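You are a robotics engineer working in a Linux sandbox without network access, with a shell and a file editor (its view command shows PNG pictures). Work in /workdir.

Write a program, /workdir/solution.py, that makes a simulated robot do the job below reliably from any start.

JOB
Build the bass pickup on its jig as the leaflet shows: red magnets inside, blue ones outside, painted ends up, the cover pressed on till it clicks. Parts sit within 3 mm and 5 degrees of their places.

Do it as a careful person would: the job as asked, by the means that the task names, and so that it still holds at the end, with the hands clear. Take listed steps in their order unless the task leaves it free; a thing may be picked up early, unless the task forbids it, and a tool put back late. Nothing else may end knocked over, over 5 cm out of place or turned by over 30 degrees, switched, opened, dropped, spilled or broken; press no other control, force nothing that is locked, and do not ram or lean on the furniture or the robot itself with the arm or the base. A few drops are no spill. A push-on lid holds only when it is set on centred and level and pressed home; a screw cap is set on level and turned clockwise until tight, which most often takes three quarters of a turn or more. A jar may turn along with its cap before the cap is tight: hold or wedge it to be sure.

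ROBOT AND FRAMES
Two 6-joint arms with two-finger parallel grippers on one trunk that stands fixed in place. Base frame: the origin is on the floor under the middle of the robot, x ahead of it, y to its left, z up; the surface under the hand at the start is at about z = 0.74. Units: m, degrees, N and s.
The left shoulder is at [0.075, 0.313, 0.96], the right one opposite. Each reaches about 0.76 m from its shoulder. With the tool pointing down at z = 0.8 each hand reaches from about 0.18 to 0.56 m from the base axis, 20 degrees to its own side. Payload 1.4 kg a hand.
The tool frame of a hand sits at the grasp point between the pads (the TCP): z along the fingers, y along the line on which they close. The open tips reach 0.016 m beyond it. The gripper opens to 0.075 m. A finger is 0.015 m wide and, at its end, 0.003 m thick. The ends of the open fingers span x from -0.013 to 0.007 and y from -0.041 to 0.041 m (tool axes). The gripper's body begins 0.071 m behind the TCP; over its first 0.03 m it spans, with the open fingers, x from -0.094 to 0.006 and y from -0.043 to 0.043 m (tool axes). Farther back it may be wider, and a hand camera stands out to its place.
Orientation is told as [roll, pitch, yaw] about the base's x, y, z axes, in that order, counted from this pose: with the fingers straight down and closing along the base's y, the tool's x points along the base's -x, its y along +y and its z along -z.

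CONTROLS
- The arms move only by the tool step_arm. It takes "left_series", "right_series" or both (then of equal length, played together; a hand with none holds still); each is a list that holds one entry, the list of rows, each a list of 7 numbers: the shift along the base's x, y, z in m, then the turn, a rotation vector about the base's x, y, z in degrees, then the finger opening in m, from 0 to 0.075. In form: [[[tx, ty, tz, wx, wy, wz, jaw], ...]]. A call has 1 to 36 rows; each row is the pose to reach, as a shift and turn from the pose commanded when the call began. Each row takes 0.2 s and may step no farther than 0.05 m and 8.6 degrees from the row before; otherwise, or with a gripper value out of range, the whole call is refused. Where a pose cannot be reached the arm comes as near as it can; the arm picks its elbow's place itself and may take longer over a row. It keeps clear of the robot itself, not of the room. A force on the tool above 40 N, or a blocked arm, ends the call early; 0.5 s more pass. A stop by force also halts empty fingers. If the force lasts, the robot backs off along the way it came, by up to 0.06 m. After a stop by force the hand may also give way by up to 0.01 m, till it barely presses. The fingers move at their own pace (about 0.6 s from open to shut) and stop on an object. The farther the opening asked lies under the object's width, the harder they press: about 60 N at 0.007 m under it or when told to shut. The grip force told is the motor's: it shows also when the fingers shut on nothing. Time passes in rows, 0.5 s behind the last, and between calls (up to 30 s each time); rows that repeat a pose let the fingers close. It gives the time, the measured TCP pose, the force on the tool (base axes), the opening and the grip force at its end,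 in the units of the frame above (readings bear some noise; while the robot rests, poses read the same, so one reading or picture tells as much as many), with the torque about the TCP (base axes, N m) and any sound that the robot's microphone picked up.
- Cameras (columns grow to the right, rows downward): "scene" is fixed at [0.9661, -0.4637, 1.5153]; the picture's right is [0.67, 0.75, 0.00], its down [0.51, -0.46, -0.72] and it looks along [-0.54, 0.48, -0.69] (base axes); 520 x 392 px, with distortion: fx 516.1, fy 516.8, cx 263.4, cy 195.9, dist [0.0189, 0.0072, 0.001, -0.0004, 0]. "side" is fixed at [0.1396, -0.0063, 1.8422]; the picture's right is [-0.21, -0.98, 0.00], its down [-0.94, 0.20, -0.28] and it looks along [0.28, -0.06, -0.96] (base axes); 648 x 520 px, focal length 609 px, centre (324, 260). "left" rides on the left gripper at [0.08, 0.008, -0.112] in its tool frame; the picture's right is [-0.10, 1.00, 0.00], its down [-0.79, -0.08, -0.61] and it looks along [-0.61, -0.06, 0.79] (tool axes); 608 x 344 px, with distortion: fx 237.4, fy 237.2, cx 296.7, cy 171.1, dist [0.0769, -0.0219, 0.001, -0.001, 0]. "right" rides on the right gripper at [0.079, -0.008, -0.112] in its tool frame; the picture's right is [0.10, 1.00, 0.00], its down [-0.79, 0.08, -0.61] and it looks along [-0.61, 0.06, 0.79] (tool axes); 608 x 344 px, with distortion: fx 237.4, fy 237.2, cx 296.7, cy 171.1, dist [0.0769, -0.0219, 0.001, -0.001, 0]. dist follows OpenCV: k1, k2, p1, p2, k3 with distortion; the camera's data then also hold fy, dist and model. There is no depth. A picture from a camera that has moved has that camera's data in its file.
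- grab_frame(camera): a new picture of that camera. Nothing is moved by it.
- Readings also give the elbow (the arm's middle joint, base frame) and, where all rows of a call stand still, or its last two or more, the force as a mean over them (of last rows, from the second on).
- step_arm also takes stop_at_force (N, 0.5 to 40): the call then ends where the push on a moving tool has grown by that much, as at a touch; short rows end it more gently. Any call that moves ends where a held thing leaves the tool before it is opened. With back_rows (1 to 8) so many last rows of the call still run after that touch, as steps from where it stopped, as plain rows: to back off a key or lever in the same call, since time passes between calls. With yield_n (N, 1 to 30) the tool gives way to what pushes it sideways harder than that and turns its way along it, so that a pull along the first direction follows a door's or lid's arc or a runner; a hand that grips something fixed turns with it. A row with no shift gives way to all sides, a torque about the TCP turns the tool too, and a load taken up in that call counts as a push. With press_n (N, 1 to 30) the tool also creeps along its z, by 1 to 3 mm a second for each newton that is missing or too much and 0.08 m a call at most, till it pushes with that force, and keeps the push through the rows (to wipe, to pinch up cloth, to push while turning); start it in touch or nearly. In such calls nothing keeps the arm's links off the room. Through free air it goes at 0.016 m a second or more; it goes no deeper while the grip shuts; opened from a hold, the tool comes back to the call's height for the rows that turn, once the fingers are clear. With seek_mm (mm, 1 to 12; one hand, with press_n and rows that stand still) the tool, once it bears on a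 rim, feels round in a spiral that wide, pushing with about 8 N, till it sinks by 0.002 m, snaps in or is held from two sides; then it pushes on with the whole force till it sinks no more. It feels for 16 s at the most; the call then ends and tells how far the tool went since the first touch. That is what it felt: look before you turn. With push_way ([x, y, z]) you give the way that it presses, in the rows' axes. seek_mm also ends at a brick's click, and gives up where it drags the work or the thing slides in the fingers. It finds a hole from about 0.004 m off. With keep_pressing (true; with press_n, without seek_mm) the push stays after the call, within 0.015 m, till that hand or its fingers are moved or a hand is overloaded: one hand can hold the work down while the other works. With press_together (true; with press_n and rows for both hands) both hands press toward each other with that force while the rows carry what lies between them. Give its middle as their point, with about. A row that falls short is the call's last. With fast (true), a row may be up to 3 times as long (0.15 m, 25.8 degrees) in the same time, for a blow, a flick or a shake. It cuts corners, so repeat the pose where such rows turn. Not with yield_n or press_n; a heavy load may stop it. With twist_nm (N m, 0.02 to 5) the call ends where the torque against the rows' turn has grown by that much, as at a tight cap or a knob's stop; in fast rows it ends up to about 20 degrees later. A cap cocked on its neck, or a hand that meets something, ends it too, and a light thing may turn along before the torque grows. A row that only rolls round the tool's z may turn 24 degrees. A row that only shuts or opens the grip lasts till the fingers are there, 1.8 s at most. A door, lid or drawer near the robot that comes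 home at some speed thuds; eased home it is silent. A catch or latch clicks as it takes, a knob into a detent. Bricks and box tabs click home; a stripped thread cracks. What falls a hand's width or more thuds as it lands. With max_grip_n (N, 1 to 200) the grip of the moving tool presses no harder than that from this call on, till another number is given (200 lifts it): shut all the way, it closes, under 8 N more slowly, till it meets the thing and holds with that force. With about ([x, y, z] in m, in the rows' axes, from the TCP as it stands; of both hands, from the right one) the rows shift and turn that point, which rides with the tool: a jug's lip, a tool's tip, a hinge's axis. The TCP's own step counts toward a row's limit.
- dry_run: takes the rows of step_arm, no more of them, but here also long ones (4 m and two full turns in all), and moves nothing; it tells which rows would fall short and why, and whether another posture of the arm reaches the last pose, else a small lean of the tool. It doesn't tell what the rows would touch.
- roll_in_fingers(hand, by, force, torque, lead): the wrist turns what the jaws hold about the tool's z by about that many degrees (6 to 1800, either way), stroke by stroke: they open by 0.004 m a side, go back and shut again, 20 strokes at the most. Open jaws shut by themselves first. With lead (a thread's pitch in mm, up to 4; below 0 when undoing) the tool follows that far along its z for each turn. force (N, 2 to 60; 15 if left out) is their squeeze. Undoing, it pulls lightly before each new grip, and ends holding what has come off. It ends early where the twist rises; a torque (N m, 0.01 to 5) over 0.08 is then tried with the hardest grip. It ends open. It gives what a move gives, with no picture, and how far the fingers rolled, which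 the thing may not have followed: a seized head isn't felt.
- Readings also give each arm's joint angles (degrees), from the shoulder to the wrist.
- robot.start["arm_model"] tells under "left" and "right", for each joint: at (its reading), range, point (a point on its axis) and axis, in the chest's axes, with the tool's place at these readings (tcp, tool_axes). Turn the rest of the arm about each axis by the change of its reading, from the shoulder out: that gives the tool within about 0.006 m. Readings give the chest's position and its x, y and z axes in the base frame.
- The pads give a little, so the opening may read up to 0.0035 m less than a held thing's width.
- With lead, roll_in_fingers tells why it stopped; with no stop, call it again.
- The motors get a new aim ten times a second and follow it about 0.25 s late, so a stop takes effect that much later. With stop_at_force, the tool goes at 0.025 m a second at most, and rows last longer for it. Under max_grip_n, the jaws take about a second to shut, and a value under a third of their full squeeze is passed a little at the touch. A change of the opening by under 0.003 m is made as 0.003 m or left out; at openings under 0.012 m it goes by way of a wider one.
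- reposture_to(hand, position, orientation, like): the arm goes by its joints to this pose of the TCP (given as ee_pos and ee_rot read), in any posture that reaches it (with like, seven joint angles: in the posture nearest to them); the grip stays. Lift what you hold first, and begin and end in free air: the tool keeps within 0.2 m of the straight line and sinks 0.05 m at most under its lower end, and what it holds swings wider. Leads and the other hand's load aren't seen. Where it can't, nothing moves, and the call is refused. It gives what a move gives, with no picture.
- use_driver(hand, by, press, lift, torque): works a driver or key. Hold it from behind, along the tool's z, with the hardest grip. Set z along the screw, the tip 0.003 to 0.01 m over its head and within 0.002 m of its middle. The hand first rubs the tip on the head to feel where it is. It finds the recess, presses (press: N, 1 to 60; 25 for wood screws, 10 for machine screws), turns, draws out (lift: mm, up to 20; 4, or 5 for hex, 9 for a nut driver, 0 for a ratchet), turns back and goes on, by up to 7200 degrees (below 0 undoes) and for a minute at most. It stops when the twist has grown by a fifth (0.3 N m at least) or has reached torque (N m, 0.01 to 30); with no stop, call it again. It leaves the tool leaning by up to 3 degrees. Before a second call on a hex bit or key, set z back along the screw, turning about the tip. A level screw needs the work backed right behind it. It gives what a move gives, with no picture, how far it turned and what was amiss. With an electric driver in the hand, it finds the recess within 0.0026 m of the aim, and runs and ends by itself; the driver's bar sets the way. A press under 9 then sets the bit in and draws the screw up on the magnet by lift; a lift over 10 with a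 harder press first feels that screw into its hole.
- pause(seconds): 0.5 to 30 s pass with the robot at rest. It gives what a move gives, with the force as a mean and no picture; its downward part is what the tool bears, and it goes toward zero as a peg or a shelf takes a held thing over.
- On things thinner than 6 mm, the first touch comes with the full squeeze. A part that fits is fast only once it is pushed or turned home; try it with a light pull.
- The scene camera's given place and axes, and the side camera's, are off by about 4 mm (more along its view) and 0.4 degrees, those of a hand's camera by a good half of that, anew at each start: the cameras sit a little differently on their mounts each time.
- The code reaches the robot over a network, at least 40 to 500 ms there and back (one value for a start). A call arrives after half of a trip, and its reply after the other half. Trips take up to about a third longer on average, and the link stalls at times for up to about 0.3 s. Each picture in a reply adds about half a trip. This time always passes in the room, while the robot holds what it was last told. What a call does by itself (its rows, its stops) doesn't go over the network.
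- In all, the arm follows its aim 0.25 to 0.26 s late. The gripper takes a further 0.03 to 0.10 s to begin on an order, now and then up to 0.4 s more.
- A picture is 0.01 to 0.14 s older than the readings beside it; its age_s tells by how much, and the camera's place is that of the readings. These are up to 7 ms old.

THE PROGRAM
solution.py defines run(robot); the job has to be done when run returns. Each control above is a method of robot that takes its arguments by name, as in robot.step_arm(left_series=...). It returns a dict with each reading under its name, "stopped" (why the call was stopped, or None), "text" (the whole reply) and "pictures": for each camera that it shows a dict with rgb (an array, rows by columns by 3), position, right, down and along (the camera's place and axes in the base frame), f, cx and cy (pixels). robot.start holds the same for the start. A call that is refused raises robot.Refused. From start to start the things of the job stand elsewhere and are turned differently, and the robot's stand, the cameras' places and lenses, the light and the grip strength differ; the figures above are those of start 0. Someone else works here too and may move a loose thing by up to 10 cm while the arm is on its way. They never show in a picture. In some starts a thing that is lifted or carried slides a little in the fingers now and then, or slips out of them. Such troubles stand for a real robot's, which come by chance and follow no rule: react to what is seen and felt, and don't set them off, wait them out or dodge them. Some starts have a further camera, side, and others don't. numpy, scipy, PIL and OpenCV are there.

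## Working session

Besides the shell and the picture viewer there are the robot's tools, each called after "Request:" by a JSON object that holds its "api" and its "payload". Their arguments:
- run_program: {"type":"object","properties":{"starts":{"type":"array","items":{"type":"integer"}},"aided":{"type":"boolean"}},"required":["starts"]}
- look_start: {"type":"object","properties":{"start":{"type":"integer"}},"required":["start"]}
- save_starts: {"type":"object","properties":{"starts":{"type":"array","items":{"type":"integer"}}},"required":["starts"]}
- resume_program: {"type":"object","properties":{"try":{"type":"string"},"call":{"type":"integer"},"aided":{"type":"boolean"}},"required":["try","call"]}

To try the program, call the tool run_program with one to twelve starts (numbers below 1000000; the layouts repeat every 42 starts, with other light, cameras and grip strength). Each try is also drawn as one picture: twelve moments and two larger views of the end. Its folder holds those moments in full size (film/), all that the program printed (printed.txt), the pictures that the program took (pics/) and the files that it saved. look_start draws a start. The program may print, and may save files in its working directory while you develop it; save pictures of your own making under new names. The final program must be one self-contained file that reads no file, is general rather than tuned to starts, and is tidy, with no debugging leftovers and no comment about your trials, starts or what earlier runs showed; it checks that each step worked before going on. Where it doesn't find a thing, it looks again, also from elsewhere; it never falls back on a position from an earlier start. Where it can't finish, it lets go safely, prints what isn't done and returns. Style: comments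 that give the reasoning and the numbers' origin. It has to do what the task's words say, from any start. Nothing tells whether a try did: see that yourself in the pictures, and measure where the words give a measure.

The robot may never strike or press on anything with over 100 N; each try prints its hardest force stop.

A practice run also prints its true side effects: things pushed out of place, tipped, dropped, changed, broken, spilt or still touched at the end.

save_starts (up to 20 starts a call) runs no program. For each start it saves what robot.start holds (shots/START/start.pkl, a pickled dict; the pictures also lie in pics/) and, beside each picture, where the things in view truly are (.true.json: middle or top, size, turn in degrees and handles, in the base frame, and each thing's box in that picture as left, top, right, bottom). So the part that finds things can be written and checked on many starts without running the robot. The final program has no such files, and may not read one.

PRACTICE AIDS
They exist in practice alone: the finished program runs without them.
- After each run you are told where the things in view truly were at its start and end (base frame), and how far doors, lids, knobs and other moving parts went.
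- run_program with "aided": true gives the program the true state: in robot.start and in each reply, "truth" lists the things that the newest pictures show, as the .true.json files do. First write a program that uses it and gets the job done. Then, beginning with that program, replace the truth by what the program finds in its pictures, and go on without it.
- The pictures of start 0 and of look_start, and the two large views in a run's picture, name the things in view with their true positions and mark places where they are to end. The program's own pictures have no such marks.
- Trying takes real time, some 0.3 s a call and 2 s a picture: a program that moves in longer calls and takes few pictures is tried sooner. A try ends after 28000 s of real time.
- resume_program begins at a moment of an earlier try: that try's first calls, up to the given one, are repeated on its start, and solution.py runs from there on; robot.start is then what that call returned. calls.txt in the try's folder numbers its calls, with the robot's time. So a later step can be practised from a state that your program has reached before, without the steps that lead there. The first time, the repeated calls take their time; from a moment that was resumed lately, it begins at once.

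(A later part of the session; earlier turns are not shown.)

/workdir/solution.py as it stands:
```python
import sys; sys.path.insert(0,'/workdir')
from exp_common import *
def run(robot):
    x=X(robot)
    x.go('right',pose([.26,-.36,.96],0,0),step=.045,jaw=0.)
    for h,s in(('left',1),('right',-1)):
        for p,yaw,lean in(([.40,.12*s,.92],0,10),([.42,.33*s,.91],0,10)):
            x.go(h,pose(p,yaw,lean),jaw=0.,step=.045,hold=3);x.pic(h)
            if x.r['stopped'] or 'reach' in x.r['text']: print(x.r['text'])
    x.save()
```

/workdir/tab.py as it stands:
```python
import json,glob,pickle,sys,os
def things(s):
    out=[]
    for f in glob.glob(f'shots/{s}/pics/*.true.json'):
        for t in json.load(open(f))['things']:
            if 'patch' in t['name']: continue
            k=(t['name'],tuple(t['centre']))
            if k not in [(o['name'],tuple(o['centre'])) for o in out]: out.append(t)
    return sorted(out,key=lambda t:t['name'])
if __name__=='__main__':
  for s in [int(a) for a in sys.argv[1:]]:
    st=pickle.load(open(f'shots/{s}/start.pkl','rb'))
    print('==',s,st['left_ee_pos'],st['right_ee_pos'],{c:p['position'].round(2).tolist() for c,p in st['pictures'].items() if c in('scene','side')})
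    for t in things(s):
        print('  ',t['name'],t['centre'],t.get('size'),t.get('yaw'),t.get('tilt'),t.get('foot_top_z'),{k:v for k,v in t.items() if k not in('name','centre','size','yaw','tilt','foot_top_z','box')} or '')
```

```bash
cd /workdir && cat src/4_world.py src/5_plan.py; cat dev.py; cat t7.py; cat exp_common.py | head -80
```

```text
# ---------------------------------------------------------------- the things on the table

# How far a thing may be from where it is put down in the belief (x, y, z in mm, then degrees).
ANYWHERE_LEVEL = spread(40, 40, 0.2, 0.05, 0.05, 15)
GUESSED_LEVEL = spread(7, 7, 0.3, 0.2, 0.2, 5)          # from its patch of colour alone
GUESSED_LEANING = spread(7, 7, 6, 12, 10, 7)            # likewise, and perhaps propped on an edge
SIGHTED_LEVEL = spread(3, 3, 0.1, 0.05, 0.05, 2)        # from its edges, in one picture from afar
SIGHTED_LEANING = spread(2, 2, 3, 6, 4, 3)
SIGHTED_UPRIGHT = spread(2.5, 2.5, 0.5, 0.3, 0.3, 0.01)
SIGHTED_LYING = spread(0.4, 3, 1.5, 8, 0.5, 0.01)
SEATED = spread(0.25, 0.25, 0.2, 0.3, 0.1, 0.25)        # the play of a part on its pins


class Thing(Placed):
    def __init__(self, name, shape):
        self.name, self.shape = name, shape


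class Bench:
    """What is known of the table and the things on it."""

    def __init__(self):
        self.belief = Belief()
        self.jig = Thing("jig", JIG)
        self.boards = [Thing("plate board", PLATE_BOARD), Thing("magnet board", MAGNET_BOARD)]
        self.plates = [Thing(name, shape) for name, shape in (("baseplate", BASEPLATE), ("coil", COIL), ("top plate", TOP_PLATE), ("cover", COVER))]
        self.magnets = [Thing(colour + " magnet", UPRIGHT_MAGNET[colour]) for colour in ("blue", "red", "red", "blue")]
        self.leaflet = None

    def known(self):
        return [thing for thing in [self.jig] + self.boards + self.plates + self.magnets if thing.pose is not None]

    def put(self, thing, pose, covariance, beside=None):
        """Notes a thing at a pose that is known, within the covariance, relative to another."""
        sources = [(beside, carried(beside.pose, pose))] if beside else []
        thing.pose = pose
        self.belief.add(thing, covariance, *sources)

    def forget(self, thing):
        thing.pose = None
        self.belief.drop(thing)

    def blockers(self, view, but=None):
        return [(thing.shape, inv(view.pose) @ thing.pose) for thing in self.known() if thing is not but]

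    def measure(self, view, thing, start=None, slack=np.zeros((6, 6))):
        """Measures a thing and learns from it, if it is found where it may be; returns the fit.
        start: where in the camera it was sighted. slack: how far it may have been moved."""
        expected, blockers = inv(view.pose) @ thing.pose, self.blockers(view, thing)
        covariance = self.belief.between(view, thing)[1] + slack
        if start is None:
            fit = view.fit(thing.shape, expected, covariance, blockers)
        else:
            fit = view.polish(thing.shape, start, expected, covariance, blockers)
        surprise = to_twist(inv(expected) @ fit.pose)
        fit.surprise = surprise @ np.linalg.solve(covariance, surprise)
        if fit.good:
            self.belief.loosen(thing, slack)
            self.belief.learn(view, thing, fit)
        return fit

    def sight_jig(self, view):
        """Looks for the jig all over a picture whose camera may be degrees off. The patch of
        colour gives the direction to it well, but not the distance."""
        jig, fits = self.jig, []
        for guess in patches([view], JIG, TABLE, 3):
            guess = inv(view.pose) @ guess
            away = np.r_[inv(guess)[:3, 3], 0, 0, 0]
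            fits.append(view.fit(JIG, guess, spread(5, 5, 2, 3, 3, 5) + np.outer(away, away) * 0.06 ** 2, self.blockers(view, jig)))
        for fit in sorted(fits, key=lambda fit: -fit.merit):
            pose = view.pose @ fit.pose
            if fit.good and fit.edges > 0.75 and fit.seen > 0.4:
                if jig.pose is None:
                    self.put(jig, flat(*pose[:2, 3], TABLE, yaw_of(pose)), ANYWHERE_LEVEL)
                if self.measure(view, jig, fit.pose).good:
                    return True
        return False

    def locate(self, views, shape, guesses, covariance):
        """The pose, near one of the guesses, that the views bear out best, and how well."""
        best = (None, 0.0)
        for guess in guesses:
            shown = [view.outline(shape, inv(view.pose) @ guess)[4] / norm((view.pose - guess)[:3, 3]) for view in views]
            nearest = [views[k] for k in np.argsort(shown)[::-1][:4] if shown[k] > 0]
            for view in nearest[:3]:
                fit = view.fit(shape, inv(view.pose) @ guess, covariance, self.blockers(view))
                if fit.good:
                    pose, support = view.pose @ fit.pose, 0.0
                    for other in nearest:
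                        expected = inv(other.pose) @ pose
                        check = other.polish(shape, expected, expected, spread(1.5, 1.5, 1.5, 0.7, 0.7, 0.7), self.blockers(other))
                        support += check.seen * (check.edges + 0.3 * check.colour - 0.6)
                    best = max(best, (pose, support), key=lambda found: found[1])
        return best

    def find_slabs(self, views):
        """Finds the plates and boards that aren't known. The boards come last, as the plates
        hide much of them. Whatever is found also helps to place the pictures."""
        for thing in self.plates + self.boards:
            if thing.pose is None:
                level = thing in self.boards
                guesses = patches(views, thing.shape, TABLE if level else TABLE + 11, 3)
                pose, support = self.locate(views, thing.shape, guesses, GUESSED_LEVEL if level else GUESSED_LEANING)
                if support > 0.3:
                    pose = flat(*pose[:2, 3], TABLE, yaw_of(pose)) if level else pose
                    self.put(thing, pose, SIGHTED_LEVEL if level else SIGHTED_LEANING, self.jig)
                    for view in views:
                        self.measure(view, thing)

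    def floor(self, place):
        """The height at which a magnet would rest at this place."""
        heights = [TABLE]
        for thing in self.known():
            local, shape = point(inv(thing.pose), place), thing.shape
            if thing not in self.magnets and (np.abs(local[:2]) < shape.size[:2] / 2 - 1).all():
                in_hole = any(np.hypot(local[0] - x, local[1] - y) < radius for x, y, radius in shape.holes if radius > 6)
                depth = in_hole * (MAGNET_HOLE_DEPTH if thing in self.boards else shape.size[2])
                heights.append(point(thing.pose, (*local[:2], shape.size[2] - depth))[2])
        return max(heights)

    def painted_ends(self, views, colour):
        """Points at which several views agree on a spot of the colour, the best borne out first."""
        spots, found = [view.spots(colour) for view in views], []
        for view, pixels in zip(views, spots):
            for pixel in pixels:
                points = np.array([view.ground(pixel, TABLE + height) for height in range(2, 60, 2)])
                votes = np.zeros(len(points))
                for other, seen in zip(views, spots):
                    miss = norm(other.pixels(points)[:, None] - seen, axis=2).min(1, initial=99)
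                    shown = other.shows(apply(inv(other.pose), points + UP), self.blockers(other))
                    near = norm(points - other.pose[:3, 3], axis=1) < 380
                    votes += np.where(miss < 5, 1 - (miss / 6) ** 2, -0.5 * shown * near)
                found.append((votes.max(), points[votes.argmax()]))
        return [place for votes, place in sorted(found, key=lambda item: -item[0]) if votes > 1.3]

    def find_magnets(self, views):
        """Finds the magnets that aren't known. One whose paint is near the floor is lying."""
        for colour, upright in UPRIGHT_MAGNET.items():
            wanted = [magnet for magnet in self.magnets if magnet.pose is None and magnet.shape.colour == colour]
            length = upright.size[2]
            for place in self.painted_ends(views, colour) if wanted else []:
                ends = [point(magnet.pose, (0, 0, magnet.shape.size[2] - 2)) for magnet in self.magnets if magnet.pose is not None]
                if not wanted or self.on_leaflet(place) or any(norm((end - place)[:2]) < 10 for end in ends):
                    continue
                floor = self.floor(place)
                if place[2] - floor > 14:
                    wanted[0].shape = upright
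                    self.put(wanted.pop(0), flat(*place[:2], floor), SIGHTED_UPRIGHT, self.jig)
                    continue
                on_side = rigid(turn=(0, np.pi / 2, 0)) @ rigid((0, 0, 2 - length))
                guesses = [flat(*place[:2], floor + 6, yaw) @ on_side for yaw in np.arange(0, 360, 30) * DEG]
                pose, support = self.locate(views, LYING_MAGNET[colour], guesses, SIGHTED_LYING)
                if support > 0.3:
                    wanted[0].shape = LYING_MAGNET[colour]
                    self.put(wanted.pop(0), pose, SIGHTED_LYING, self.jig)

    def find_leaflet(self, views):
        """The leaflet's foot is the first band of paper beyond the jig that is wider than the
        jig. Its ends are where wood is seen again; unseen table counts as leaflet."""
        paper = cv2.blur(top_view(views, "paper", TABLE), (3, 5), anchor=(1, 0))
        beyond = PLAN_X > self.jig.pose[0, 3] + 72
        rows = np.flatnonzero(beyond & ((paper > 0.55).sum(1) * PLAN_STEP > 260))
        foot, right, left = self.jig.pose[0, 3] + 80, PLAN_Y[0], PLAN_Y[-1]
        if len(rows):
            band = paper[rows[0] + 1]
            middle = np.median(PLAN_Y[paper[rows[0]] > 0.55])
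            foot = PLAN_X[rows[0]] - 2
            right = PLAN_Y[(band < -0.5) & (PLAN_Y < middle)].max(initial=right)
            left = PLAN_Y[(band < -0.5) & (PLAN_Y > middle)].min(initial=left)
        # It leans back by 26 degrees and is 320 mm high; its stand is behind it.
        pose = rigid((foot, (left + right) / 2, TABLE), (0, 26 * DEG, 0)) @ rigid((75, 0, 0))
        self.leaflet = Thing("leaflet", Shape((150, left - right, 320), None))
        self.put(self.leaflet, pose, SEATED, self.jig)

    def on_leaflet(self, place):
        return (np.abs(point(inv(self.leaflet.pose), place)[:2]) < self.leaflet.shape.size[:2] / 2 + 3).all()

    def clearance(self, spheres, but=None):
        """The least distance between each set of spheres (... x n x 4: middle, radius) and the
        table or anything on it. Things count as boxes with round upright edges."""
        middles, radii = np.float32(spheres[..., :3]), np.float32(spheres[..., 3])
        least = (middles[..., 2] - TABLE - radii).min(-1)
        for thing in self.known() + [self.leaflet] * (self.leaflet is not None):
            (length, width, height), back = thing.shape.size, np.float32(inv(thing.pose))
            boxes = [(0, 0, height / 2, length, width, height, thing.shape.corner)]
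            boxes += [(x, y, height + high / 2, long, wide, high, 0) for x, y, long, wide, high in thing.shape.posts]
            local = middles @ back[:3, :3].T + back[:3, 3]
            for box in np.float32(boxes) if thing is not but else []:
                x, y, z = np.moveaxis(np.abs(local - box[:3]) - box[3:6] / 2, -1, 0)
                side = np.hypot((x + box[6]).clip(0), (y + box[6]).clip(0)) - box[6]
                least = np.minimum(least, (np.hypot(side.clip(0), z.clip(0)) - radii).min(-1))
        return least


# ---------------------------------------------------------------- choosing how to hold a part

LEANS = np.arange(-52, 53, 4) * DEG
NEVER = 1e6                         # the cost of what can't be done


def is_magnet(shape):
    return shape.size[0] == shape.size[1]


def symmetries(shape):
    """The turns about its upright axis that leave a part as it is."""
    return rigid(turn=np.outer(np.arange(0, 360, 15 if is_magnet(shape) else 180) * DEG, UP))


def grasps(shape):
    """The tool's poses in the part's axes (leans x kinds) and the cost of each. The fingers
    close across the part. Plates are best held a little toward the camera, which then sees past
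    their near end, and thin ones with the fingertips below their underside."""
    height = shape.size[2]
    if is_magnet(shape):
        kinds = [(0, height - 8, 0.0), (0, height - 6.5, 0.7)]
    else:
        levels = ((-2, 0.0), (0.4, 0.8)) if height < 6 else ((height - 11, 0.0), (height - 7, 1.0))
        kinds = [(x, z, cost + more) for x, cost in ((-10, 0), (-18, 0.4), (-2, 0.5), (8, 1.5), (-27, 2.5), (20, 4)) for z, more in levels]
    poses, costs = [], []
    for lean in LEANS:
        corner = 0 if is_magnet(shape) else 7.5 * abs(np.sin(lean))     # the fingertip's lower corner counts
        poses.append([tool_pose((x, 0, z + corner), 0, lean) @ rigid(-FINGERTIP) for x, z, _ in kinds])
        costs.append([cost + (lean / (20 * DEG)) ** 2 * (1 + (height < 6)) for _, _, cost in kinds])
    return np.array(poses), np.array(costs)


def effort(bench, arm, tools, gap, part):
    """The cost of coming down to each pose with the fingers that far apart: NEVER if it is out
    of reach or the hand would touch anything but the part, and more the nearer either is."""
    shape, tools = tools.shape[:-2], tools.reshape(-1, 4, 4)
    costs, hand = np.full(len(tools), NEVER), hand_spheres(gap)
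    q, room = arm.joints(tools)
    open_ = np.flatnonzero(room > 1.5)
    if len(open_):
        open_ = open_[bench.clearance(arm.spheres(q[open_], hand), part) > -0.1]
    if len(open_):
        room = np.minimum(room[open_], arm.joints(lifted(tools[open_], 35), q[open_])[1] + 1)
        spheres = arm.spheres(q[open_], hand)
        spare = np.min([bench.clearance(spheres + (0, 0, rise, 0), part) for rise in (4, 14, 30)], 0)
        cost = (np.maximum(12 - room, 0) / 5) ** 2 + np.maximum(3.5 - spare, 0) ** 2 / 2
        costs[open_] = np.where((room > 1.5) & (spare > 0), cost, NEVER)
    return costs.reshape(shape)


class Route:
    """One pick and place: the arm, the tool's pose in the part's axes, and where the part goes."""

    def __init__(self, cost, arm, grasp, turn, target, final):
        self.cost, self.arm, self.grasp, self.turn, self.target, self.final = cost, arm, grasp, turn, target, final


def resting_places(bench, part):
    """Free poses on the table between the robot and the jig, where both hands reach. A magnet
    still rights itself from a lean of 23 degrees, so it may be set down leaning by 12."""
    radius = norm(part.shape.size[:2]) / 2
    places = np.array([(x, y, TABLE) for x in range(300, 480, 20) for y in range(-160, 161, 20)], float)
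    spare = bench.clearance(np.c_[places + 60 * UP, np.zeros(len(places))][:, None] - (0, 0, 50, 0), part)
    return places, spare
"""development helpers: loads the src pieces into this namespace"""
import sys,pickle,glob,time,os
SRC=''.join(open(f).read() for f in sorted(glob.glob('/workdir/src/[0-9]*.py')))
open('/workdir/_all.py','w').write(SRC)
exec(compile(SRC,'/workdir/_all.py','exec'))
from mont import mont
np.set_printoptions(precision=2,suppress=True,linewidth=170)
class Fake:
    def __init__(s,start): s.start=start
def bgr(v): return np.ascontiguousarray(np.clip(v.image,0,255).astype(np.uint8)[...,::-1])
def big(v,k=3): return cv2.resize(bgr(v),None,fx=k,fy=k,interpolation=cv2.INTER_CUBIC)
def dots(im,px,k=3,c=(0,255,0),r=1):
    for p in px:
        if np.isfinite(p).all() and abs(p).max()<5000: cv2.circle(im,tuple(np.round(((p+.5)*k-.5)*16).astype(int)),int(r*16),c,-1,cv2.LINE_AA,4)
from dev import *
from tab import things
SH={'pickup jig':JIG,'brass baseplate':BASEPLATE,'copper coil':COIL,'top plate':TOP_PLATE,'pickup cover':COVER,'plate board':PLATE_BOARD,'magnet board':MAGNET_BOARD}
def pics(run,B):
    L=pickle.load(open(f'runs/{run}/log.pkl','rb'));r=Fake(L[0][3]);A={h:Arm(r,h,B.belief) for h in('left','right')};B.A=A
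    for e in L[1:]:
        if e[0]=='pic':
            if e[1] not in A: continue
            r.grab_frame=lambda camera:e[3]
            yield A[e[1]],A[e[1]].look()
        else:
            for a in A.values():a.take_reading(e[3])
def draw(v,ths,k=2):
    im=big(v,k)
    for t in ths:
        l,p,n,w,_=v.outline(t.shape,inv(v.pose)@t.pose);dots(im,p,k)
    return im
om=Bench.measure
def lm(self,view,thing,*a,**k):
    f=om(self,view,thing,*a,**k)
    if f.seen>0.2 and VERB: print(f'   {thing.name[:12]} e{f.edges:.2f} c{f.colour:.2f} s{f.seen:.2f} z{f.surprise:.0f}',end='')
    return f
ol=Bench.locate
def ll(self,views,shape,g,c):
    r=ol(self,views,shape,g,c)
    if VERB:print('\nlocate',shape.colour,[x[:2,3] for x in g],round(r[1],2))
    SUP.append(round(float(r[1]),1));return r
SUP=[];Bench.locate=ll;Bench.measure=lm;VERB=True
def survey(s):
    B=Bench();V=[]
    for a,v in pics(f'013_start{s}',B):
        B.sight_jig(v)
        if VERB:print()
        V.append(v)
    B.find_slabs(V)
    return B,V
if __name__=='__main__':
 for s in [int(a) for a in sys.argv[1:]]:
    t0=time.time();B,V=survey(s)
    for t in B.known():
        tr=[x for x in things(s) if SH.get(x['name']) is t.shape]
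        print(t.name,t.pose[:3,3].round(1),round(yaw_of(t.pose)/DEG),round(tilt_of(t.pose)/DEG),[(x['centre'],x['yaw'],x['tilt'],x['foot_top_z'][0]) for x in tr])
    print(s,time.time()-t0,[a.bias.values/DEG for a in B.A.values()])
    mont([draw(v,B.known()) for v in V],f'v/s{s}.png',2,.8)
import numpy as np, pickle, os, sys, time
from scipy.spatial.transform import Rotation as Ro
sys.path.insert(0,'/workdir')
from kin0 import Arm,pose,D
def rd(r,h):
    T=np.eye(4);T[:3,3]=r[h+'_ee_pos'];T[:3,:3]=Ro.from_euler('xyz',r[h+'_ee_rot'],degrees=True).as_matrix()@D
    return T
class X:
    def __init__(s,robot):
        s.robot=robot; s.r=robot.start; s.LOG=[('start',None,None,robot.start)]
        s.cmd={h:rd(s.r,h) for h in('left','right')}; s.jaw={'left':.075,'right':.075}
        s.arm={h:Arm(s.r['arm_model'][h],np.array(s.r['chest position'])) for h in('left','right')}
    def path(s,h,Ts,jaw=None,**kw):
        if jaw is not None: s.jaw[h]=jaw
        A=s.cmd[h]; U=[];P=A
        for T in Ts:
            d=T[:3,3]-P[:3,3]; w=Ro.from_matrix(T[:3,:3]@P[:3,:3].T).as_rotvec()
            n=int(max(np.linalg.norm(d)/.049,np.degrees(np.linalg.norm(w))/8.5,0))+1
            for i in range(n):
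                B=P.copy();B[:3,3]+=d*(i+1)/n;B[:3,:3]=Ro.from_rotvec(w*(i+1)/n).as_matrix()@P[:3,:3];U.append(B)
            P=T
        Ts=U
        rows=[list(T[:3,3]-A[:3,3])+list(Ro.from_matrix(T[:3,:3]@A[:3,:3].T).as_rotvec(degrees=True))+[s.jaw[h]] for T in Ts]
        rows=[[float(v) for v in r] for r in rows]
        s.r=s.robot.step_arm(**{h+'_series':[rows]},**kw); s.cmd[h]=Ts[-1].copy()
        s.LOG.append(('step',h,Ts[-1],s.r)); return s.r
    def go(s,h,T,jaw=None,step=0.03,hold=1,**kw):
        A=s.cmd[h]
        d=T[:3,3]-A[:3,3]; w=Ro.from_matrix(T[:3,:3]@A[:3,:3].T).as_rotvec()
        n=int(max(np.linalg.norm(d)/step,np.degrees(np.linalg.norm(w))/7,0))+1
        Ts=[]
        for i in range(n):
            B=A.copy();B[:3,3]+=d*(i+1)/n;B[:3,:3]=Ro.from_rotvec(w*(i+1)/n).as_matrix()@A[:3,:3];Ts.append(B)
        return s.path(h,Ts+[T]*hold,jaw,**kw)
    def pause(s,h,t):
        s.r=s.robot.pause(seconds=t); s.LOG.append(('pause',h,s.cmd[h],s.r)); return s.r
    def pic(s,c):
        r=s.robot.grab_frame(camera=c); s.LOG.append(('pic',c,s.cmd.get(c),r)); return r['pictures'][c]
    def q(s,h,T=None):
        q0=np.radians(np.array(s.r[h+'_joint angles'])[[0,1,3,4,5,6]])
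        return s.arm[h].ik(rd(s.r,h) if T is None else T,q0)[0]
    def save(s): pickle.dump(s.LOG,open('log.pkl','wb'))
```

View /workdir/start0/pics/000_scene.png

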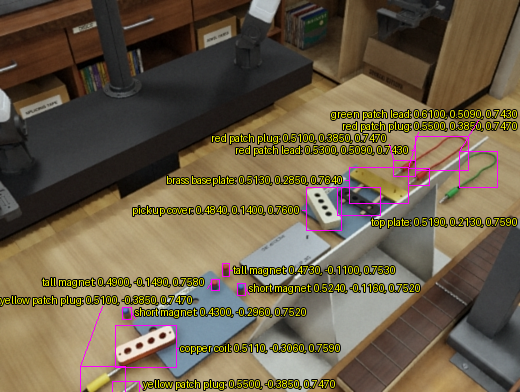

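```bash
cd /workdir && cat tab.py; python3 tab.py 0 2 5; cat t15.py; cat mont.py; ls runs; ls runs/008_start15 runs/008_start15/pics | head -60
```

```text
import json,glob,pickle,sys,os
def things(s):
    out=[]
    for f in glob.glob(f'shots/{s}/pics/*.true.json'):
        for t in json.load(open(f))['things']:
            if 'patch' in t['name']: continue
            k=(t['name'],tuple(t['centre']))
            if k not in [(o['name'],tuple(o['centre'])) for o in out]: out.append(t)
    return sorted(out,key=lambda t:t['name'])
if __name__=='__main__':
  for s in [int(a) for a in sys.argv[1:]]:
    st=pickle.load(open(f'shots/{s}/start.pkl','rb'))
    print('==',s,st['left_ee_pos'],st['right_ee_pos'],{c:p['position'].round(2).tolist() for c,p in st['pictures'].items() if c in('scene','side')})
    for t in things(s):
        print('  ',t['name'],t['centre'],t.get('size'),t.get('yaw'),t.get('tilt'),t.get('foot_top_z'),{k:v for k,v in t.items() if k not in('name','centre','size','yaw','tilt','foot_top_z','box')} or '')
== 0 [0.2995, 0.5478, 0.9592] [0.2777, -0.4393, 0.9568] {'scene': [0.97, -0.46, 1.52], 'side': [0.14, -0.01, 1.84]}
   brass baseplate [0.513, 0.285, 0.764] [0.13, 0.042, 0.015] 5.0 0 [0.757, 0.772] 
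   copper coil [0.511, -0.306, 0.759] [0.095, 0.03, 0.014] -106.0 2 [0.75, 0.768] 
   pickup cover [0.484, 0.14, 0.76] [0.103, 0.037, 0.021] -23.0 0 [0.75, 0.771] 
   short magnet [0.524, -0.116, 0.752] [0.012, 0.012, 0.023] -8.0 0 [0.74, 0.763] 
   short magnet [0.43, -0.296, 0.752] [0.012, 0.012, 0.023] -108.0 0 [0.74, 0.763] 
   tall magnet [0.49, -0.149, 0.758] [0.012, 0.012, 0.026] -90.0 0 [0.745, 0.771] 
   tall magnet [0.473, -0.11, 0.753] [0.012, 0.012, 0.026] 113.0 0 [0.74, 0.766] 
   top plate [0.519, 0.213, 0.759] [0.096, 0.03, 0.004] 5.0 0 [0.757, 0.761] 
== 2 [0.2747, 0.4441, 0.9548] [0.248, -0.4807, 0.958] {'scene': [0.14, -0.53, 1.67], 'side': [0.93, 0.33, 1.67]}
   brass baseplate [0.482, 0.254, 0.756] [0.13, 0.042, 0.015] -171.0 7 [0.74, 0.772] 
   copper coil [0.632, -0.342, 0.759] [0.095, 0.03, 0.014] 119.0 0 [0.752, 0.766] 
   pickup cover [0.565, 0.084, 0.76] [0.103, 0.037, 0.021] -3.0 0 [0.75, 0.771] 
   short magnet [0.479, -0.353, 0.752] [0.012, 0.012, 0.023] -163.0 0 [0.74, 0.763] 
   short magnet [0.54, -0.331, 0.756] [0.012, 0.012, 0.023] -90.0 0 [0.745, 0.768] 
   tall magnet [0.478, -0.298, 0.753] [0.012, 0.012, 0.026] 131.0 0 [0.74, 0.766] 
   tall magnet [0.487, -0.234, 0.753] [0.012, 0.012, 0.026] 35.0 0 [0.74, 0.766] 
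   top plate [0.569, 0.154, 0.759] [0.096, 0.03, 0.004] -3.0 0 [0.757, 0.761] 
== 5 [0.2869, 0.4256, 1.0035] [0.2878, -0.1666, 1.0097] {'scene': [-0.03, 0.38, 1.65], 'side': [0.39, -0.74, 1.46]}
   brass baseplate [0.521, 0.178, 0.761] [0.13, 0.042, 0.015] 167.0 10 [0.742, 0.78] 
   copper coil [0.379, -0.273, 0.755] [0.095, 0.03, 0.014] 38.0 10 [0.74, 0.77] 
   magnet board [0.47, -0.315, 0.746] [0.17, 0.135, 0.012] -90.0 0 [0.74, 0.752] 
   pickup cover [0.462, 0.026, 0.76] [0.103, 0.037, 0.021] -3.0 0 [0.75, 0.771] 
   pickup jig [0.47, -0.1, 0.753] [0.16, 0.09, 0.027] -90.0 0 [0.74, 0.767] 
   pickup leaflet [0.634, -0.1, 0.883] [0.42, 0.145, 0.287] -90.0 0 [0.74, 1.027] 
   short magnet [0.379, -0.36, 0.746] [0.012, 0.012, 0.023] 85.0 90 [0.737, 0.754] 
   short magnet [0.476, -0.41, 0.752] [0.012, 0.012, 0.023] 149.0 0 [0.74, 0.763] 
   tall magnet [0.377, -0.395, 0.753] [0.012, 0.012, 0.026] 52.0 0 [0.74, 0.766] 
   tall magnet [0.523, -0.216, 0.753] [0.012, 0.012, 0.026] -125.0 0 [0.74, 0.766] 
   top plate [0.466, 0.096, 0.759] [0.096, 0.03, 0.004] -3.0 0 [0.757, 0.761] 
from t8 import *
import t7;t7.VERB=False
for s in [int(a) for a in sys.argv[1:]]:
    B,V=survey(s);T=truth(f'013_start{s}',s);t0=time.time();B.find_leaflet(V);B.find_magnets(V)
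    g=np.array([x for x in T if x['name']=='magnet board'][0]['centre'])*1000-point(B.boards[1].pose,(0,0,6));o=''
    for m in B.magnets:
        if m.pose is None:o+=' MISSING';continue
        c=point(m.pose,(0,0,m.shape.size[2]/2))+g
        x=min([x for x in T if x['name']==('tall' if m.shape.colour=='red' else 'short')+' magnet'],key=lambda x:norm(np.array(x['centre'])*1000-c))
        o+=f" {(c-np.array(x['centre'])*1000).round(0)}"+(f" lying {np.arctan2(m.pose[1,2],m.pose[0,2])/DEG:.0f} {x['yaw']}" if x['tilt'] else '')
    lf=[x for x in T if 'leaflet' in x['name']]
    print(s,o,'leaflet',(point(B.leaflet.pose,(-75,0,0))-B.jig.pose[:3,3]).round(),B.leaflet.shape.size[1],B.leaflet.pose[1,3].round(),lf[0]['centre'] if lf else '',f'{time.time()-t0:.0f}s',[len(B.painted_ends(V,c)) for c in('blue','red')],flush=True)
    mont([draw(v,B.known()) for v in V],f'v/s{s}.png',2,.8)
import sys,cv2,numpy as np
def mont(files,out,cols=3,scale=1.0,labels=True):
    ims=[cv2.imread(f) if isinstance(f,str) else f for f in files]
    ims=[cv2.resize(i,None,fx=scale,fy=scale,interpolation=cv2.INTER_CUBIC if scale>1 else cv2.INTER_AREA) for i in ims]
    h=max(i.shape[0] for i in ims); w=max(i.shape[1] for i in ims)
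    rows=(len(ims)+cols-1)//cols
    M=np.zeros((rows*h,cols*w,3),np.uint8)
    for k,i in enumerate(ims):
        r,c=divmod(k,cols); M[r*h:r*h+i.shape[0],c*w:c*w+i.shape[1]]=i
        if labels and isinstance(files[k],str): cv2.putText(M,files[k][-28:],(c*w+3,r*h+12),0,0.4,(0,255,255),1)
    cv2.imwrite(out,M)
if __name__=='__main__':
    mont(sys.argv[4:],sys.argv[1],int(sys.argv[2]),float(sys.argv[3]))
002_start1
005_start0
006_start0
007_start4
008_start15
009_start15
010_start15
011_start15
012_start15
013_start0
013_start1
013_start10
013_start11
013_start2
013_start3
013_start4
013_start5
013_start6
013_start7
013_start8
013_start9
runs/008_start15:
calls.txt
film
film.png
log.pkl
pics
printed.txt
solution.py

runs/008_start15/pics:
000_left.json
000_left.png
000_right.json
000_right.png
000_scene.json
000_scene.png
000_side.json
000_side.png
005_left.json
005_left.png
008_left.json
008_left.png
012_left.json
012_left.png
015_left.json
015_left.png
019_left.json
019_left.png
022_left.json
022_left.png
026_left.json
026_left.png
029_left.json
029_left.png
033_left.json
033_left.png
037_left.json
037_left.png
041_left.json
041_left.png
044_left.json
044_left.png
048_left.json
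048_left.png
051_left.json
051_left.png
055_left.json
055_left.png
059_left.json
059_left.png
063_left.json
063_left.png
066_left.json
066_left.png
071_left.json
071_left.png
074_left.json
074_left.png
078_left.json
078_left.png
```

```bash
cd /workdir && python3 mont.py v/m.png 2 1.0 runs/008_start15/pics/0{12,26,41,55}_left.png && cat runs/008_start15/calls.txt | head -20
```

```text
1 2.8 s step_arm
2 5.0 s step_arm
3 6.1 s pause
4 6.1 s grab_frame
5 8.2 s step_arm
6 9.2 s pause
7 9.3 s grab_frame
8 11.8 s step_arm
9 12.8 s pause
10 12.9 s grab_frame
11 14.8 s step_arm
12 15.8 s pause
13 15.9 s grab_frame
14 19.4 s step_arm
15 20.4 s pause
16 20.5 s grab_frame
17 22.8 s step_arm
18 23.9 s pause
19 23.9 s grab_frame
20 29.4 s step_arm
```

View /workdir/v/m.png

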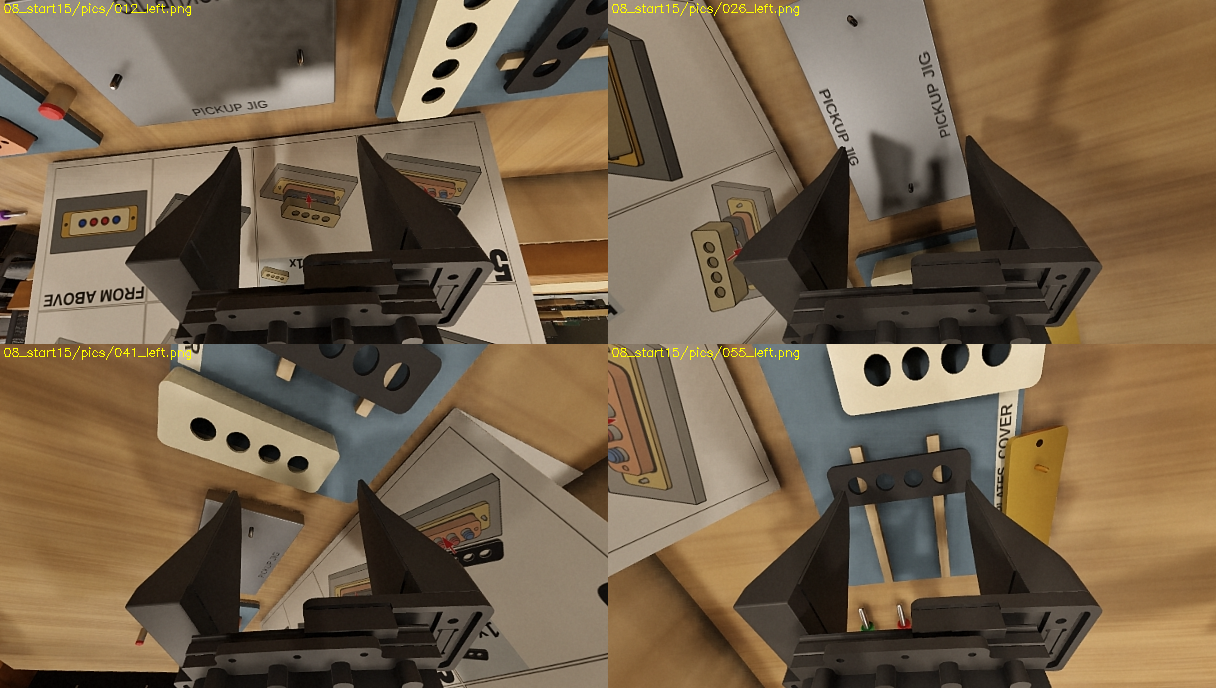

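```bash
cd /workdir && cat runs/012_start15/solution.py; cat runs/012_start15/printed.txt | head -70; df -h /workdir | tail -1
```

```text
import sys; sys.path.insert(0,'/workdir')
from exp_common import *
from vis0 import View,inv
np.set_printoptions(precision=2,suppress=True,linewidth=170,floatmode='fixed',sign=' ')
def run(robot):
    x=X(robot); h='left'; a=x.arm[h]; rng=np.random.default_rng(1)
    XC=inv(rd(robot.start,h))@View(robot.start['pictures'][h]).T
    x.go('right',pose([.28,-.35,.98],0,0))
    x.go(h,pose([.38,.2,.92],0,0),jaw=.04)
    x.go(h,pose([.44,.07,.86],-90,-10),hold=3)
    T0=pose([.465,.07,.81],-90,-10)
    x.go(h,T0,hold=3);q0=np.degrees(x.q(h,T0))
    def now(): return np.degrees(x.q(h,View(x.pic(h)).T@inv(XC)))
    def mv(Q,hold=2,**kw):
        x.path(h,[a.fk(np.radians(q)) for q in list(Q)+[Q[-1]]*hold],**kw)
        return now()
    sg=np.array([1,-1,-1,1,1,1.]);L=np.array([.45,1.3,.7,.9,.8,.75])
    q=mv([q0+sg*(L*2+1)*f for f in(.5,1,1,.7,.45,.25,.15,.1,.05,0)],3)
    for k in range(5):
        q=mv([q0]);print('zero',(q-q0)*sg,x.r['left_mean force'],x.r['left_moment'])
    for j in(2,3,4,1):
        c=q.copy();q=mv([c]);c=q.copy()
        for k in range(11):
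            c[j]-=sg[j]*(.2 if j!=1 else .3);p=q;q=mv([c]);print('joint',j,'lag',(q-c)*sg,'moved',(p-q)*sg,x.r['left_mean force'],x.r['left_moment'])
    for k in range(14):
        d=np.zeros(6);d[3:]=rng.uniform(-.5,.5,3)
        p=q;q=mv([p+d+np.sign(d)*np.array([0,0,0,.6,.7,.6])]);print('wrist step',d[3:],'err',q-p-d)
    for k in range(14):
        d=np.zeros(6);d[3:]=rng.uniform(-.5,.5,3)
        p=q;q=mv([p+d*2.5+np.sign(d)*np.array([0,0,0,.8,.9,.75]),p+d]);print('wrist pulse',d[3:],'err',q-p-d)
    x.save()
zero [ 0.47  1.51  0.47  0.58  0.84  0.52] [-0.15, -0.48, 0.71] [0.05, 0.02, 0.03]
zero [ 0.45  1.48  0.47  0.58  0.84  0.52] [0.05, -0.46, 0.76] [0.02, 0.03, 0.06]
zero [ 0.44  1.39  0.58  0.63  0.84  0.53] [-0.02, -0.33, 0.98] [0.03, -0.01, 0.06]
zero [ 0.43  1.40  0.54  0.63  0.83  0.53] [-0.14, -0.06, 0.54] [0.03, 0.03, -0.01]
zero [ 0.42  1.38  0.53  0.62  0.83  0.53] [-0.36, -0.19, 0.76] [0.05, -0.01, 0.03]
joint 2 lag [ 0.02  0.02  0.16 -0.02  0.00 -0.00] moved [-0.02 -0.02  0.04  0.02 -0.00  0.00] [0.95, -0.61, 0.18] [-0.01, 0.02, 0.03]
joint 2 lag [ 0.08  0.06 -0.21 -0.09  0.03  0.01] moved [-0.06 -0.04  0.57  0.07 -0.03 -0.01] [1.48, -1.0, -0.07] [-0.01, -0.01, 0.01]
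joint 2 lag [ 0.08  0.07 -0.02 -0.09  0.03 -0.00] moved [-0.00 -0.00  0.00 -0.00  0.00  0.01] [0.42, 0.09, 0.14] [-0.02, -0.02, 0.01]
joint 2 lag [ 0.11  0.10  0.04 -0.06  0.01  0.02] moved [-0.02 -0.03  0.14 -0.02  0.02 -0.02] [1.68, -1.34, 0.22] [0.0, 0.03, -0.03]
joint 2 lag [ 0.03  0.06  0.30  0.00 -0.05  0.01] moved [ 0.08  0.04 -0.06 -0.07  0.06  0.02] [0.65, -0.34, 0.09] [-0.01, 0.0, 0.01]
joint 2 lag [ 0.05  0.06  0.48  0.00  0.01  0.02] moved [-0.03  0.00  0.02  0.00 -0.05 -0.01] [0.51, 0.05, 0.42] [-0.02, 0.01, 0.01]
joint 2 lag [ 0.11  0.07  0.66 -0.01  0.00  0.02] moved [-0.06 -0.01  0.02  0.01  0.00 -0.00] [0.29, -0.58, 0.44] [-0.03, -0.02, -0.02]
joint 2 lag [ 0.10  0.06  0.84 -0.02  0.01  0.02] moved [ 0.01  0.01  0.02  0.01 -0.00  0.00] [1.2, -0.97, 0.38] [0.02, -0.03, 0.0]
joint 2 lag [ 0.03  0.11  0.12 -0.04  0.02 -0.04] moved [ 0.07 -0.04  0.92  0.02 -0.01  0.06] [1.39, -1.03, 0.47] [-0.04, 0.03, -0.01]
joint 2 lag [-0.04  0.02  0.36  0.00 -0.02 -0.02] moved [ 0.07  0.09 -0.04 -0.04  0.03 -0.02] [1.03, -0.38, 0.23] [-0.02, -0.01, 0.0]
joint 2 lag [ 0.02 -0.02  0.61  0.04  0.03 -0.00] moved [-0.06  0.04 -0.05 -0.03 -0.05 -0.02] [0.33, -0.24, -0.21] [-0.03, 0.0, 0.01]
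joint 3 lag [ 0.02  0.04 -0.06  0.16  0.00 -0.02] moved [-0.02 -0.04  0.06  0.04 -0.00  0.02] [-1.36, 0.7, -0.27] [0.0, -0.03, 0.0]
joint 3 lag [-0.07  0.06  0.00  0.41 -0.08 -0.03] moved [ 0.09 -0.03 -0.06 -0.06  0.08  0.01] [-0.52, 0.1, 0.06] [0.0, -0.02, -0.01]
joint 3 lag [-0.01  0.07 -0.00  0.59 -0.03 -0.01] moved [-0.06 -0.01  0.00  0.03 -0.05 -0.02] [0.36, -0.19, 0.03] [0.04, 0.02, -0.01]
joint 3 lag [-0.04  0.06  0.01  0.79 -0.03 -0.02] moved [ 0.03  0.00 -0.01 -0.00  0.00  0.01] [-0.39, 0.31, -0.05] [-0.02, 0.02, -0.01]
joint 3 lag [-0.01  0.04  0.05  1.01 -0.03 -0.01] moved [-0.03  0.02 -0.05 -0.02  0.00 -0.01] [-0.93, 0.95, 0.41] [0.03, 0.02, 0.0]
joint 3 lag [ 0.01  0.11 -0.10  0.79 -0.05 -0.00] moved [-0.01 -0.07  0.16  0.42  0.02 -0.01] [-0.07, -0.31, -0.13] [0.03, 0.03, 0.01]
joint 3 lag [ 0.03  0.09 -0.06  1.00 -0.04  0.01] moved [-0.02  0.03 -0.04 -0.02 -0.01 -0.01] [-0.9, 0.15, -0.15] [-0.03, 0.04, 0.02]
joint 3 lag [-0.04  0.08 -0.04  1.08 -0.10 -0.01] moved [ 0.07  0.01 -0.02  0.12  0.06  0.02] [-0.47, 0.45, 0.15] [0.03, 0.05, -0.04]
joint 3 lag [ 0.07  0.08  0.00  0.53 -0.04  0.03] moved [-0.11 -0.00 -0.05  0.75 -0.06 -0.04] [0.72, -0.15, 0.27] [0.0, 0.02, 0.03]
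joint 3 lag [ 0.02  0.05  0.04  0.74 -0.04  0.03] moved [ 0.05  0.03 -0.04 -0.01  0.00  0.00] [-0.13, 0.2, 0.06] [0.02, 0.03, 0.0]
joint 3 lag [ 0.02  0.05  0.03  0.93 -0.04  0.03] moved [-0.00 -0.00  0.01  0.01 -0.00  0.00] [-0.67, 0.14, 0.29] [0.02, 0.04, -0.01]
joint 4 lag [ 0.07  0.02 -0.05 -0.03  0.17 -0.02] moved [-0.07 -0.02  0.05  0.03  0.03  0.02] [0.16, 0.33, -0.13] [0.04, 0.06, -0.02]
joint 4 lag [-0.07  0.02 -0.06 -0.04  0.29  0.01] moved [ 0.14 -0.00  0.02  0.02  0.08 -0.03] [-0.06, 0.16, -0.32] [-0.02, -0.03, 0.0]
joint 4 lag [-0.07  0.00 -0.02 -0.03  0.48 -0.00] moved [ 0.01  0.02 -0.04 -0.02  0.00  0.01] [0.03, 0.01, -0.06] [0.02, 0.03, 0.02]
joint 4 lag [-0.01 -0.01  0.03  0.02  0.68 -0.04] moved [-0.06  0.01 -0.05 -0.05  0.01  0.04] [0.26, -0.14, -0.13] [0.05, -0.01, 0.04]
joint 4 lag [ 0.05 -0.00  0.00  0.00  0.88 -0.03] moved [-0.06 -0.01  0.02  0.01  0.00 -0.01] [-0.05, 0.0, 0.0] [-0.01, 0.0, 0.01]
joint 4 lag [ 0.01 -0.02 -0.01 -0.01  0.49  0.01] moved [ 0.04  0.02  0.01  0.01  0.59 -0.04] [0.23, -0.2, 0.06] [0.02, -0.04, 0.04]
joint 4 lag [ 0.01 -0.02  0.00 -0.00  0.67  0.01] moved [ 0.00  0.00 -0.01 -0.01  0.02 -0.00] [-0.67, 0.36, -0.09] [0.03, -0.03, 0.04]
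joint 4 lag [ 0.05 -0.01 -0.00 -0.01  0.86  0.01] moved [-0.04 -0.01  0.01  0.01  0.00  0.00] [0.06, 0.11, 0.35] [0.01, 0.01, -0.02]
joint 4 lag [-0.00  0.01  0.01  0.04  0.45  0.01] moved [ 0.05 -0.02 -0.01 -0.05  0.61  0.00] [-0.06, -0.1, -0.1] [0.01, -0.01, -0.01]
joint 4 lag [ 0.04  0.00  0.00  0.03  0.63  0.00] moved [-0.04  0.01  0.00  0.01  0.02  0.00] [0.26, 0.46, 0.08] [-0.02, 0.0, -0.02]
joint 4 lag [ 0.04  0.01  0.00  0.03  0.83  0.00] moved [ 0.00 -0.00  0.00  0.00  0.00  0.00] [-0.05, -0.35, -0.02] [0.04, 0.0, 0.01]
joint 1 lag [-0.04  0.29 -0.01 -0.01 -0.00 -0.00] moved [ 0.04  0.01  0.01  0.01  0.00  0.00] [0.02, 0.07, -0.13] [0.04, 0.05, -0.01]
joint 1 lag [-0.03  0.54  0.04  0.03  0.02  0.00] moved [-0.01  0.05 -0.05 -0.04 -0.02 -0.00] [-1.25, 0.65, 0.62] [0.0, -0.01, 0.01]
joint 1 lag [-0.08  0.85  0.01  0.00  0.02 -0.01] moved [ 0.05 -0.00  0.03  0.02  0.00  0.01] [-0.56, 0.24, 0.44] [0.04, 0.0, -0.01]
joint 1 lag [-0.18  1.16 -0.06 -0.02 -0.05 -0.03] moved [ 0.10 -0.01  0.06  0.03  0.06  0.02] [-0.14, 0.04, 0.56] [-0.03, -0.01, 0.0]
joint 1 lag [-0.07  1.38  0.07  0.05 -0.00 -0.01] moved [-0.10  0.08 -0.12 -0.08 -0.04 -0.02] [-1.08, 0.45, 0.53] [0.02, -0.04, -0.01]
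joint 1 lag [-0.11  1.67  0.02  0.02 -0.00 -0.01] moved [ 0.04  0.00  0.05  0.03  0.00  0.00] [-0.49, 0.24, 0.65] [0.0, 0.0, -0.02]
joint 1 lag [-0.07  0.98  0.01  0.04  0.03 -0.01] moved [-0.03  1.00  0.01 -0.01 -0.03  0.00] [-1.33, 1.28, 0.52] [0.0, 0.02, 0.0]
joint 1 lag [-0.01  1.28 -0.01  0.02  0.03 -0.00] moved [-0.06  0.00  0.02  0.02  0.00 -0.01] [-1.09, 0.78, 0.45] [0.0, -0.01, 0.02]
joint 1 lag [-0.03  1.53 -0.04  0.03  0.02 -0.02] moved [ 0.01  0.05  0.03 -0.02  0.00  0.02] [-0.61, 0.43, 0.71] [0.0, -0.01, -0.03]
joint 1 lag [-0.06  1.45 -0.02  0.03  0.02 -0.00] moved [ 0.04  0.38 -0.02  0.01  0.00 -0.02] [-0.73, 0.59, 0.76] [0.03, 0.01, 0.01]
joint 1 lag [-0.02  1.66 -0.20 -0.02  0.04 -0.02] moved [-0.04  0.09  0.17  0.05 -0.02  0.01] [-0.16, 0.12, 0.88] [0.0, 0.0, 0.02]
wrist step [ 0.01  0.45 -0.36] err [-0.03  0.08  0.02  0.02 -0.17 -0.20]
wrist step [ 0.45 -0.19 -0.08] err [ 0.01 -0.02  0.06 -0.11 -0.05  0.03]
wrist step [ 0.33 -0.09  0.05] err [-0.01 -0.01 -0.01  0.32 -0.22  0.07]
wrist step [-0.47  0.25  0.04] err [ 0.01  0.00 -0.02  0.38 -0.05 -0.01]
wrist step [-0.17  0.29 -0.20] err [-0.03  0.04 -0.10  0.05  0.03  0.06]
wrist step [-0.05 -0.37 -0.10] err [ 0.07 -0.01  0.03  0.04  0.14  0.12]
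wrist step [-0.30 -0.24  0.25] err [ 0.05 -0.02 -0.02  0.21  0.24 -0.13]
wrist step [-0.22 -0.01  0.48] err [-0.04  0.02  0.01 -0.01 -0.12 -0.03]
wrist step [ 0.46  0.22  0.04] err [-0.03 -0.03  0.04 -0.03  0.15 -0.03]
wrist step [-0.22 -0.34  0.47] err [-0.02  0.03 -0.03  0.21  0.04 -0.01]
wrist step [ 0.02 -0.38  0.12] err [ 0.04 -0.03  0.03  0.11  0.09 -0.13]
wrist step [ 0.28  0.11  0.42] err [-0.04 -0.08  0.14 -0.34  0.11 -0.07]
wrist step [-0.46  0.03 -0.04] err [-0.02  0.05 -0.03 -0.02  0.01 -0.05]
wrist step [-0.44  0.14  0.35] err [-0.03  0.04 -0.13  0.50 -0.02 -0.08]
wrist pulse [ 0.09 -0.24  0.34] err [-0.03 -0.03  0.04  0.08  0.12 -0.01]
wrist pulse [ 0.01  0.01  0.25] err [ 0.05 -0.00 -0.01  0.00  0.01 -0.10]
wrist pulse [-0.35  0.32  0.18] err [-0.01 -0.00 -0.03  0.35 -0.14 -0.18]
wrist pulse [ 0.29 -0.31  0.30] err [-0.00  0.00  0.05  0.12  0.05 -0.11]
wrist pulse [-0.31 -0.42  0.36] err [ 0.03 -0.01  0.03  0.21  0.10  0.06]
wrist pulse [ 0.36  0.38 -0.03] err [-0.02  0.04 -0.10  0.26 -0.18 -0.02]
wrist pulse [-0.23 -0.49  0.15] err [-0.05 -0.07  0.10  0.03  0.09 -0.12]
/dev/vda        252G  2.3G   79G   3% /
```

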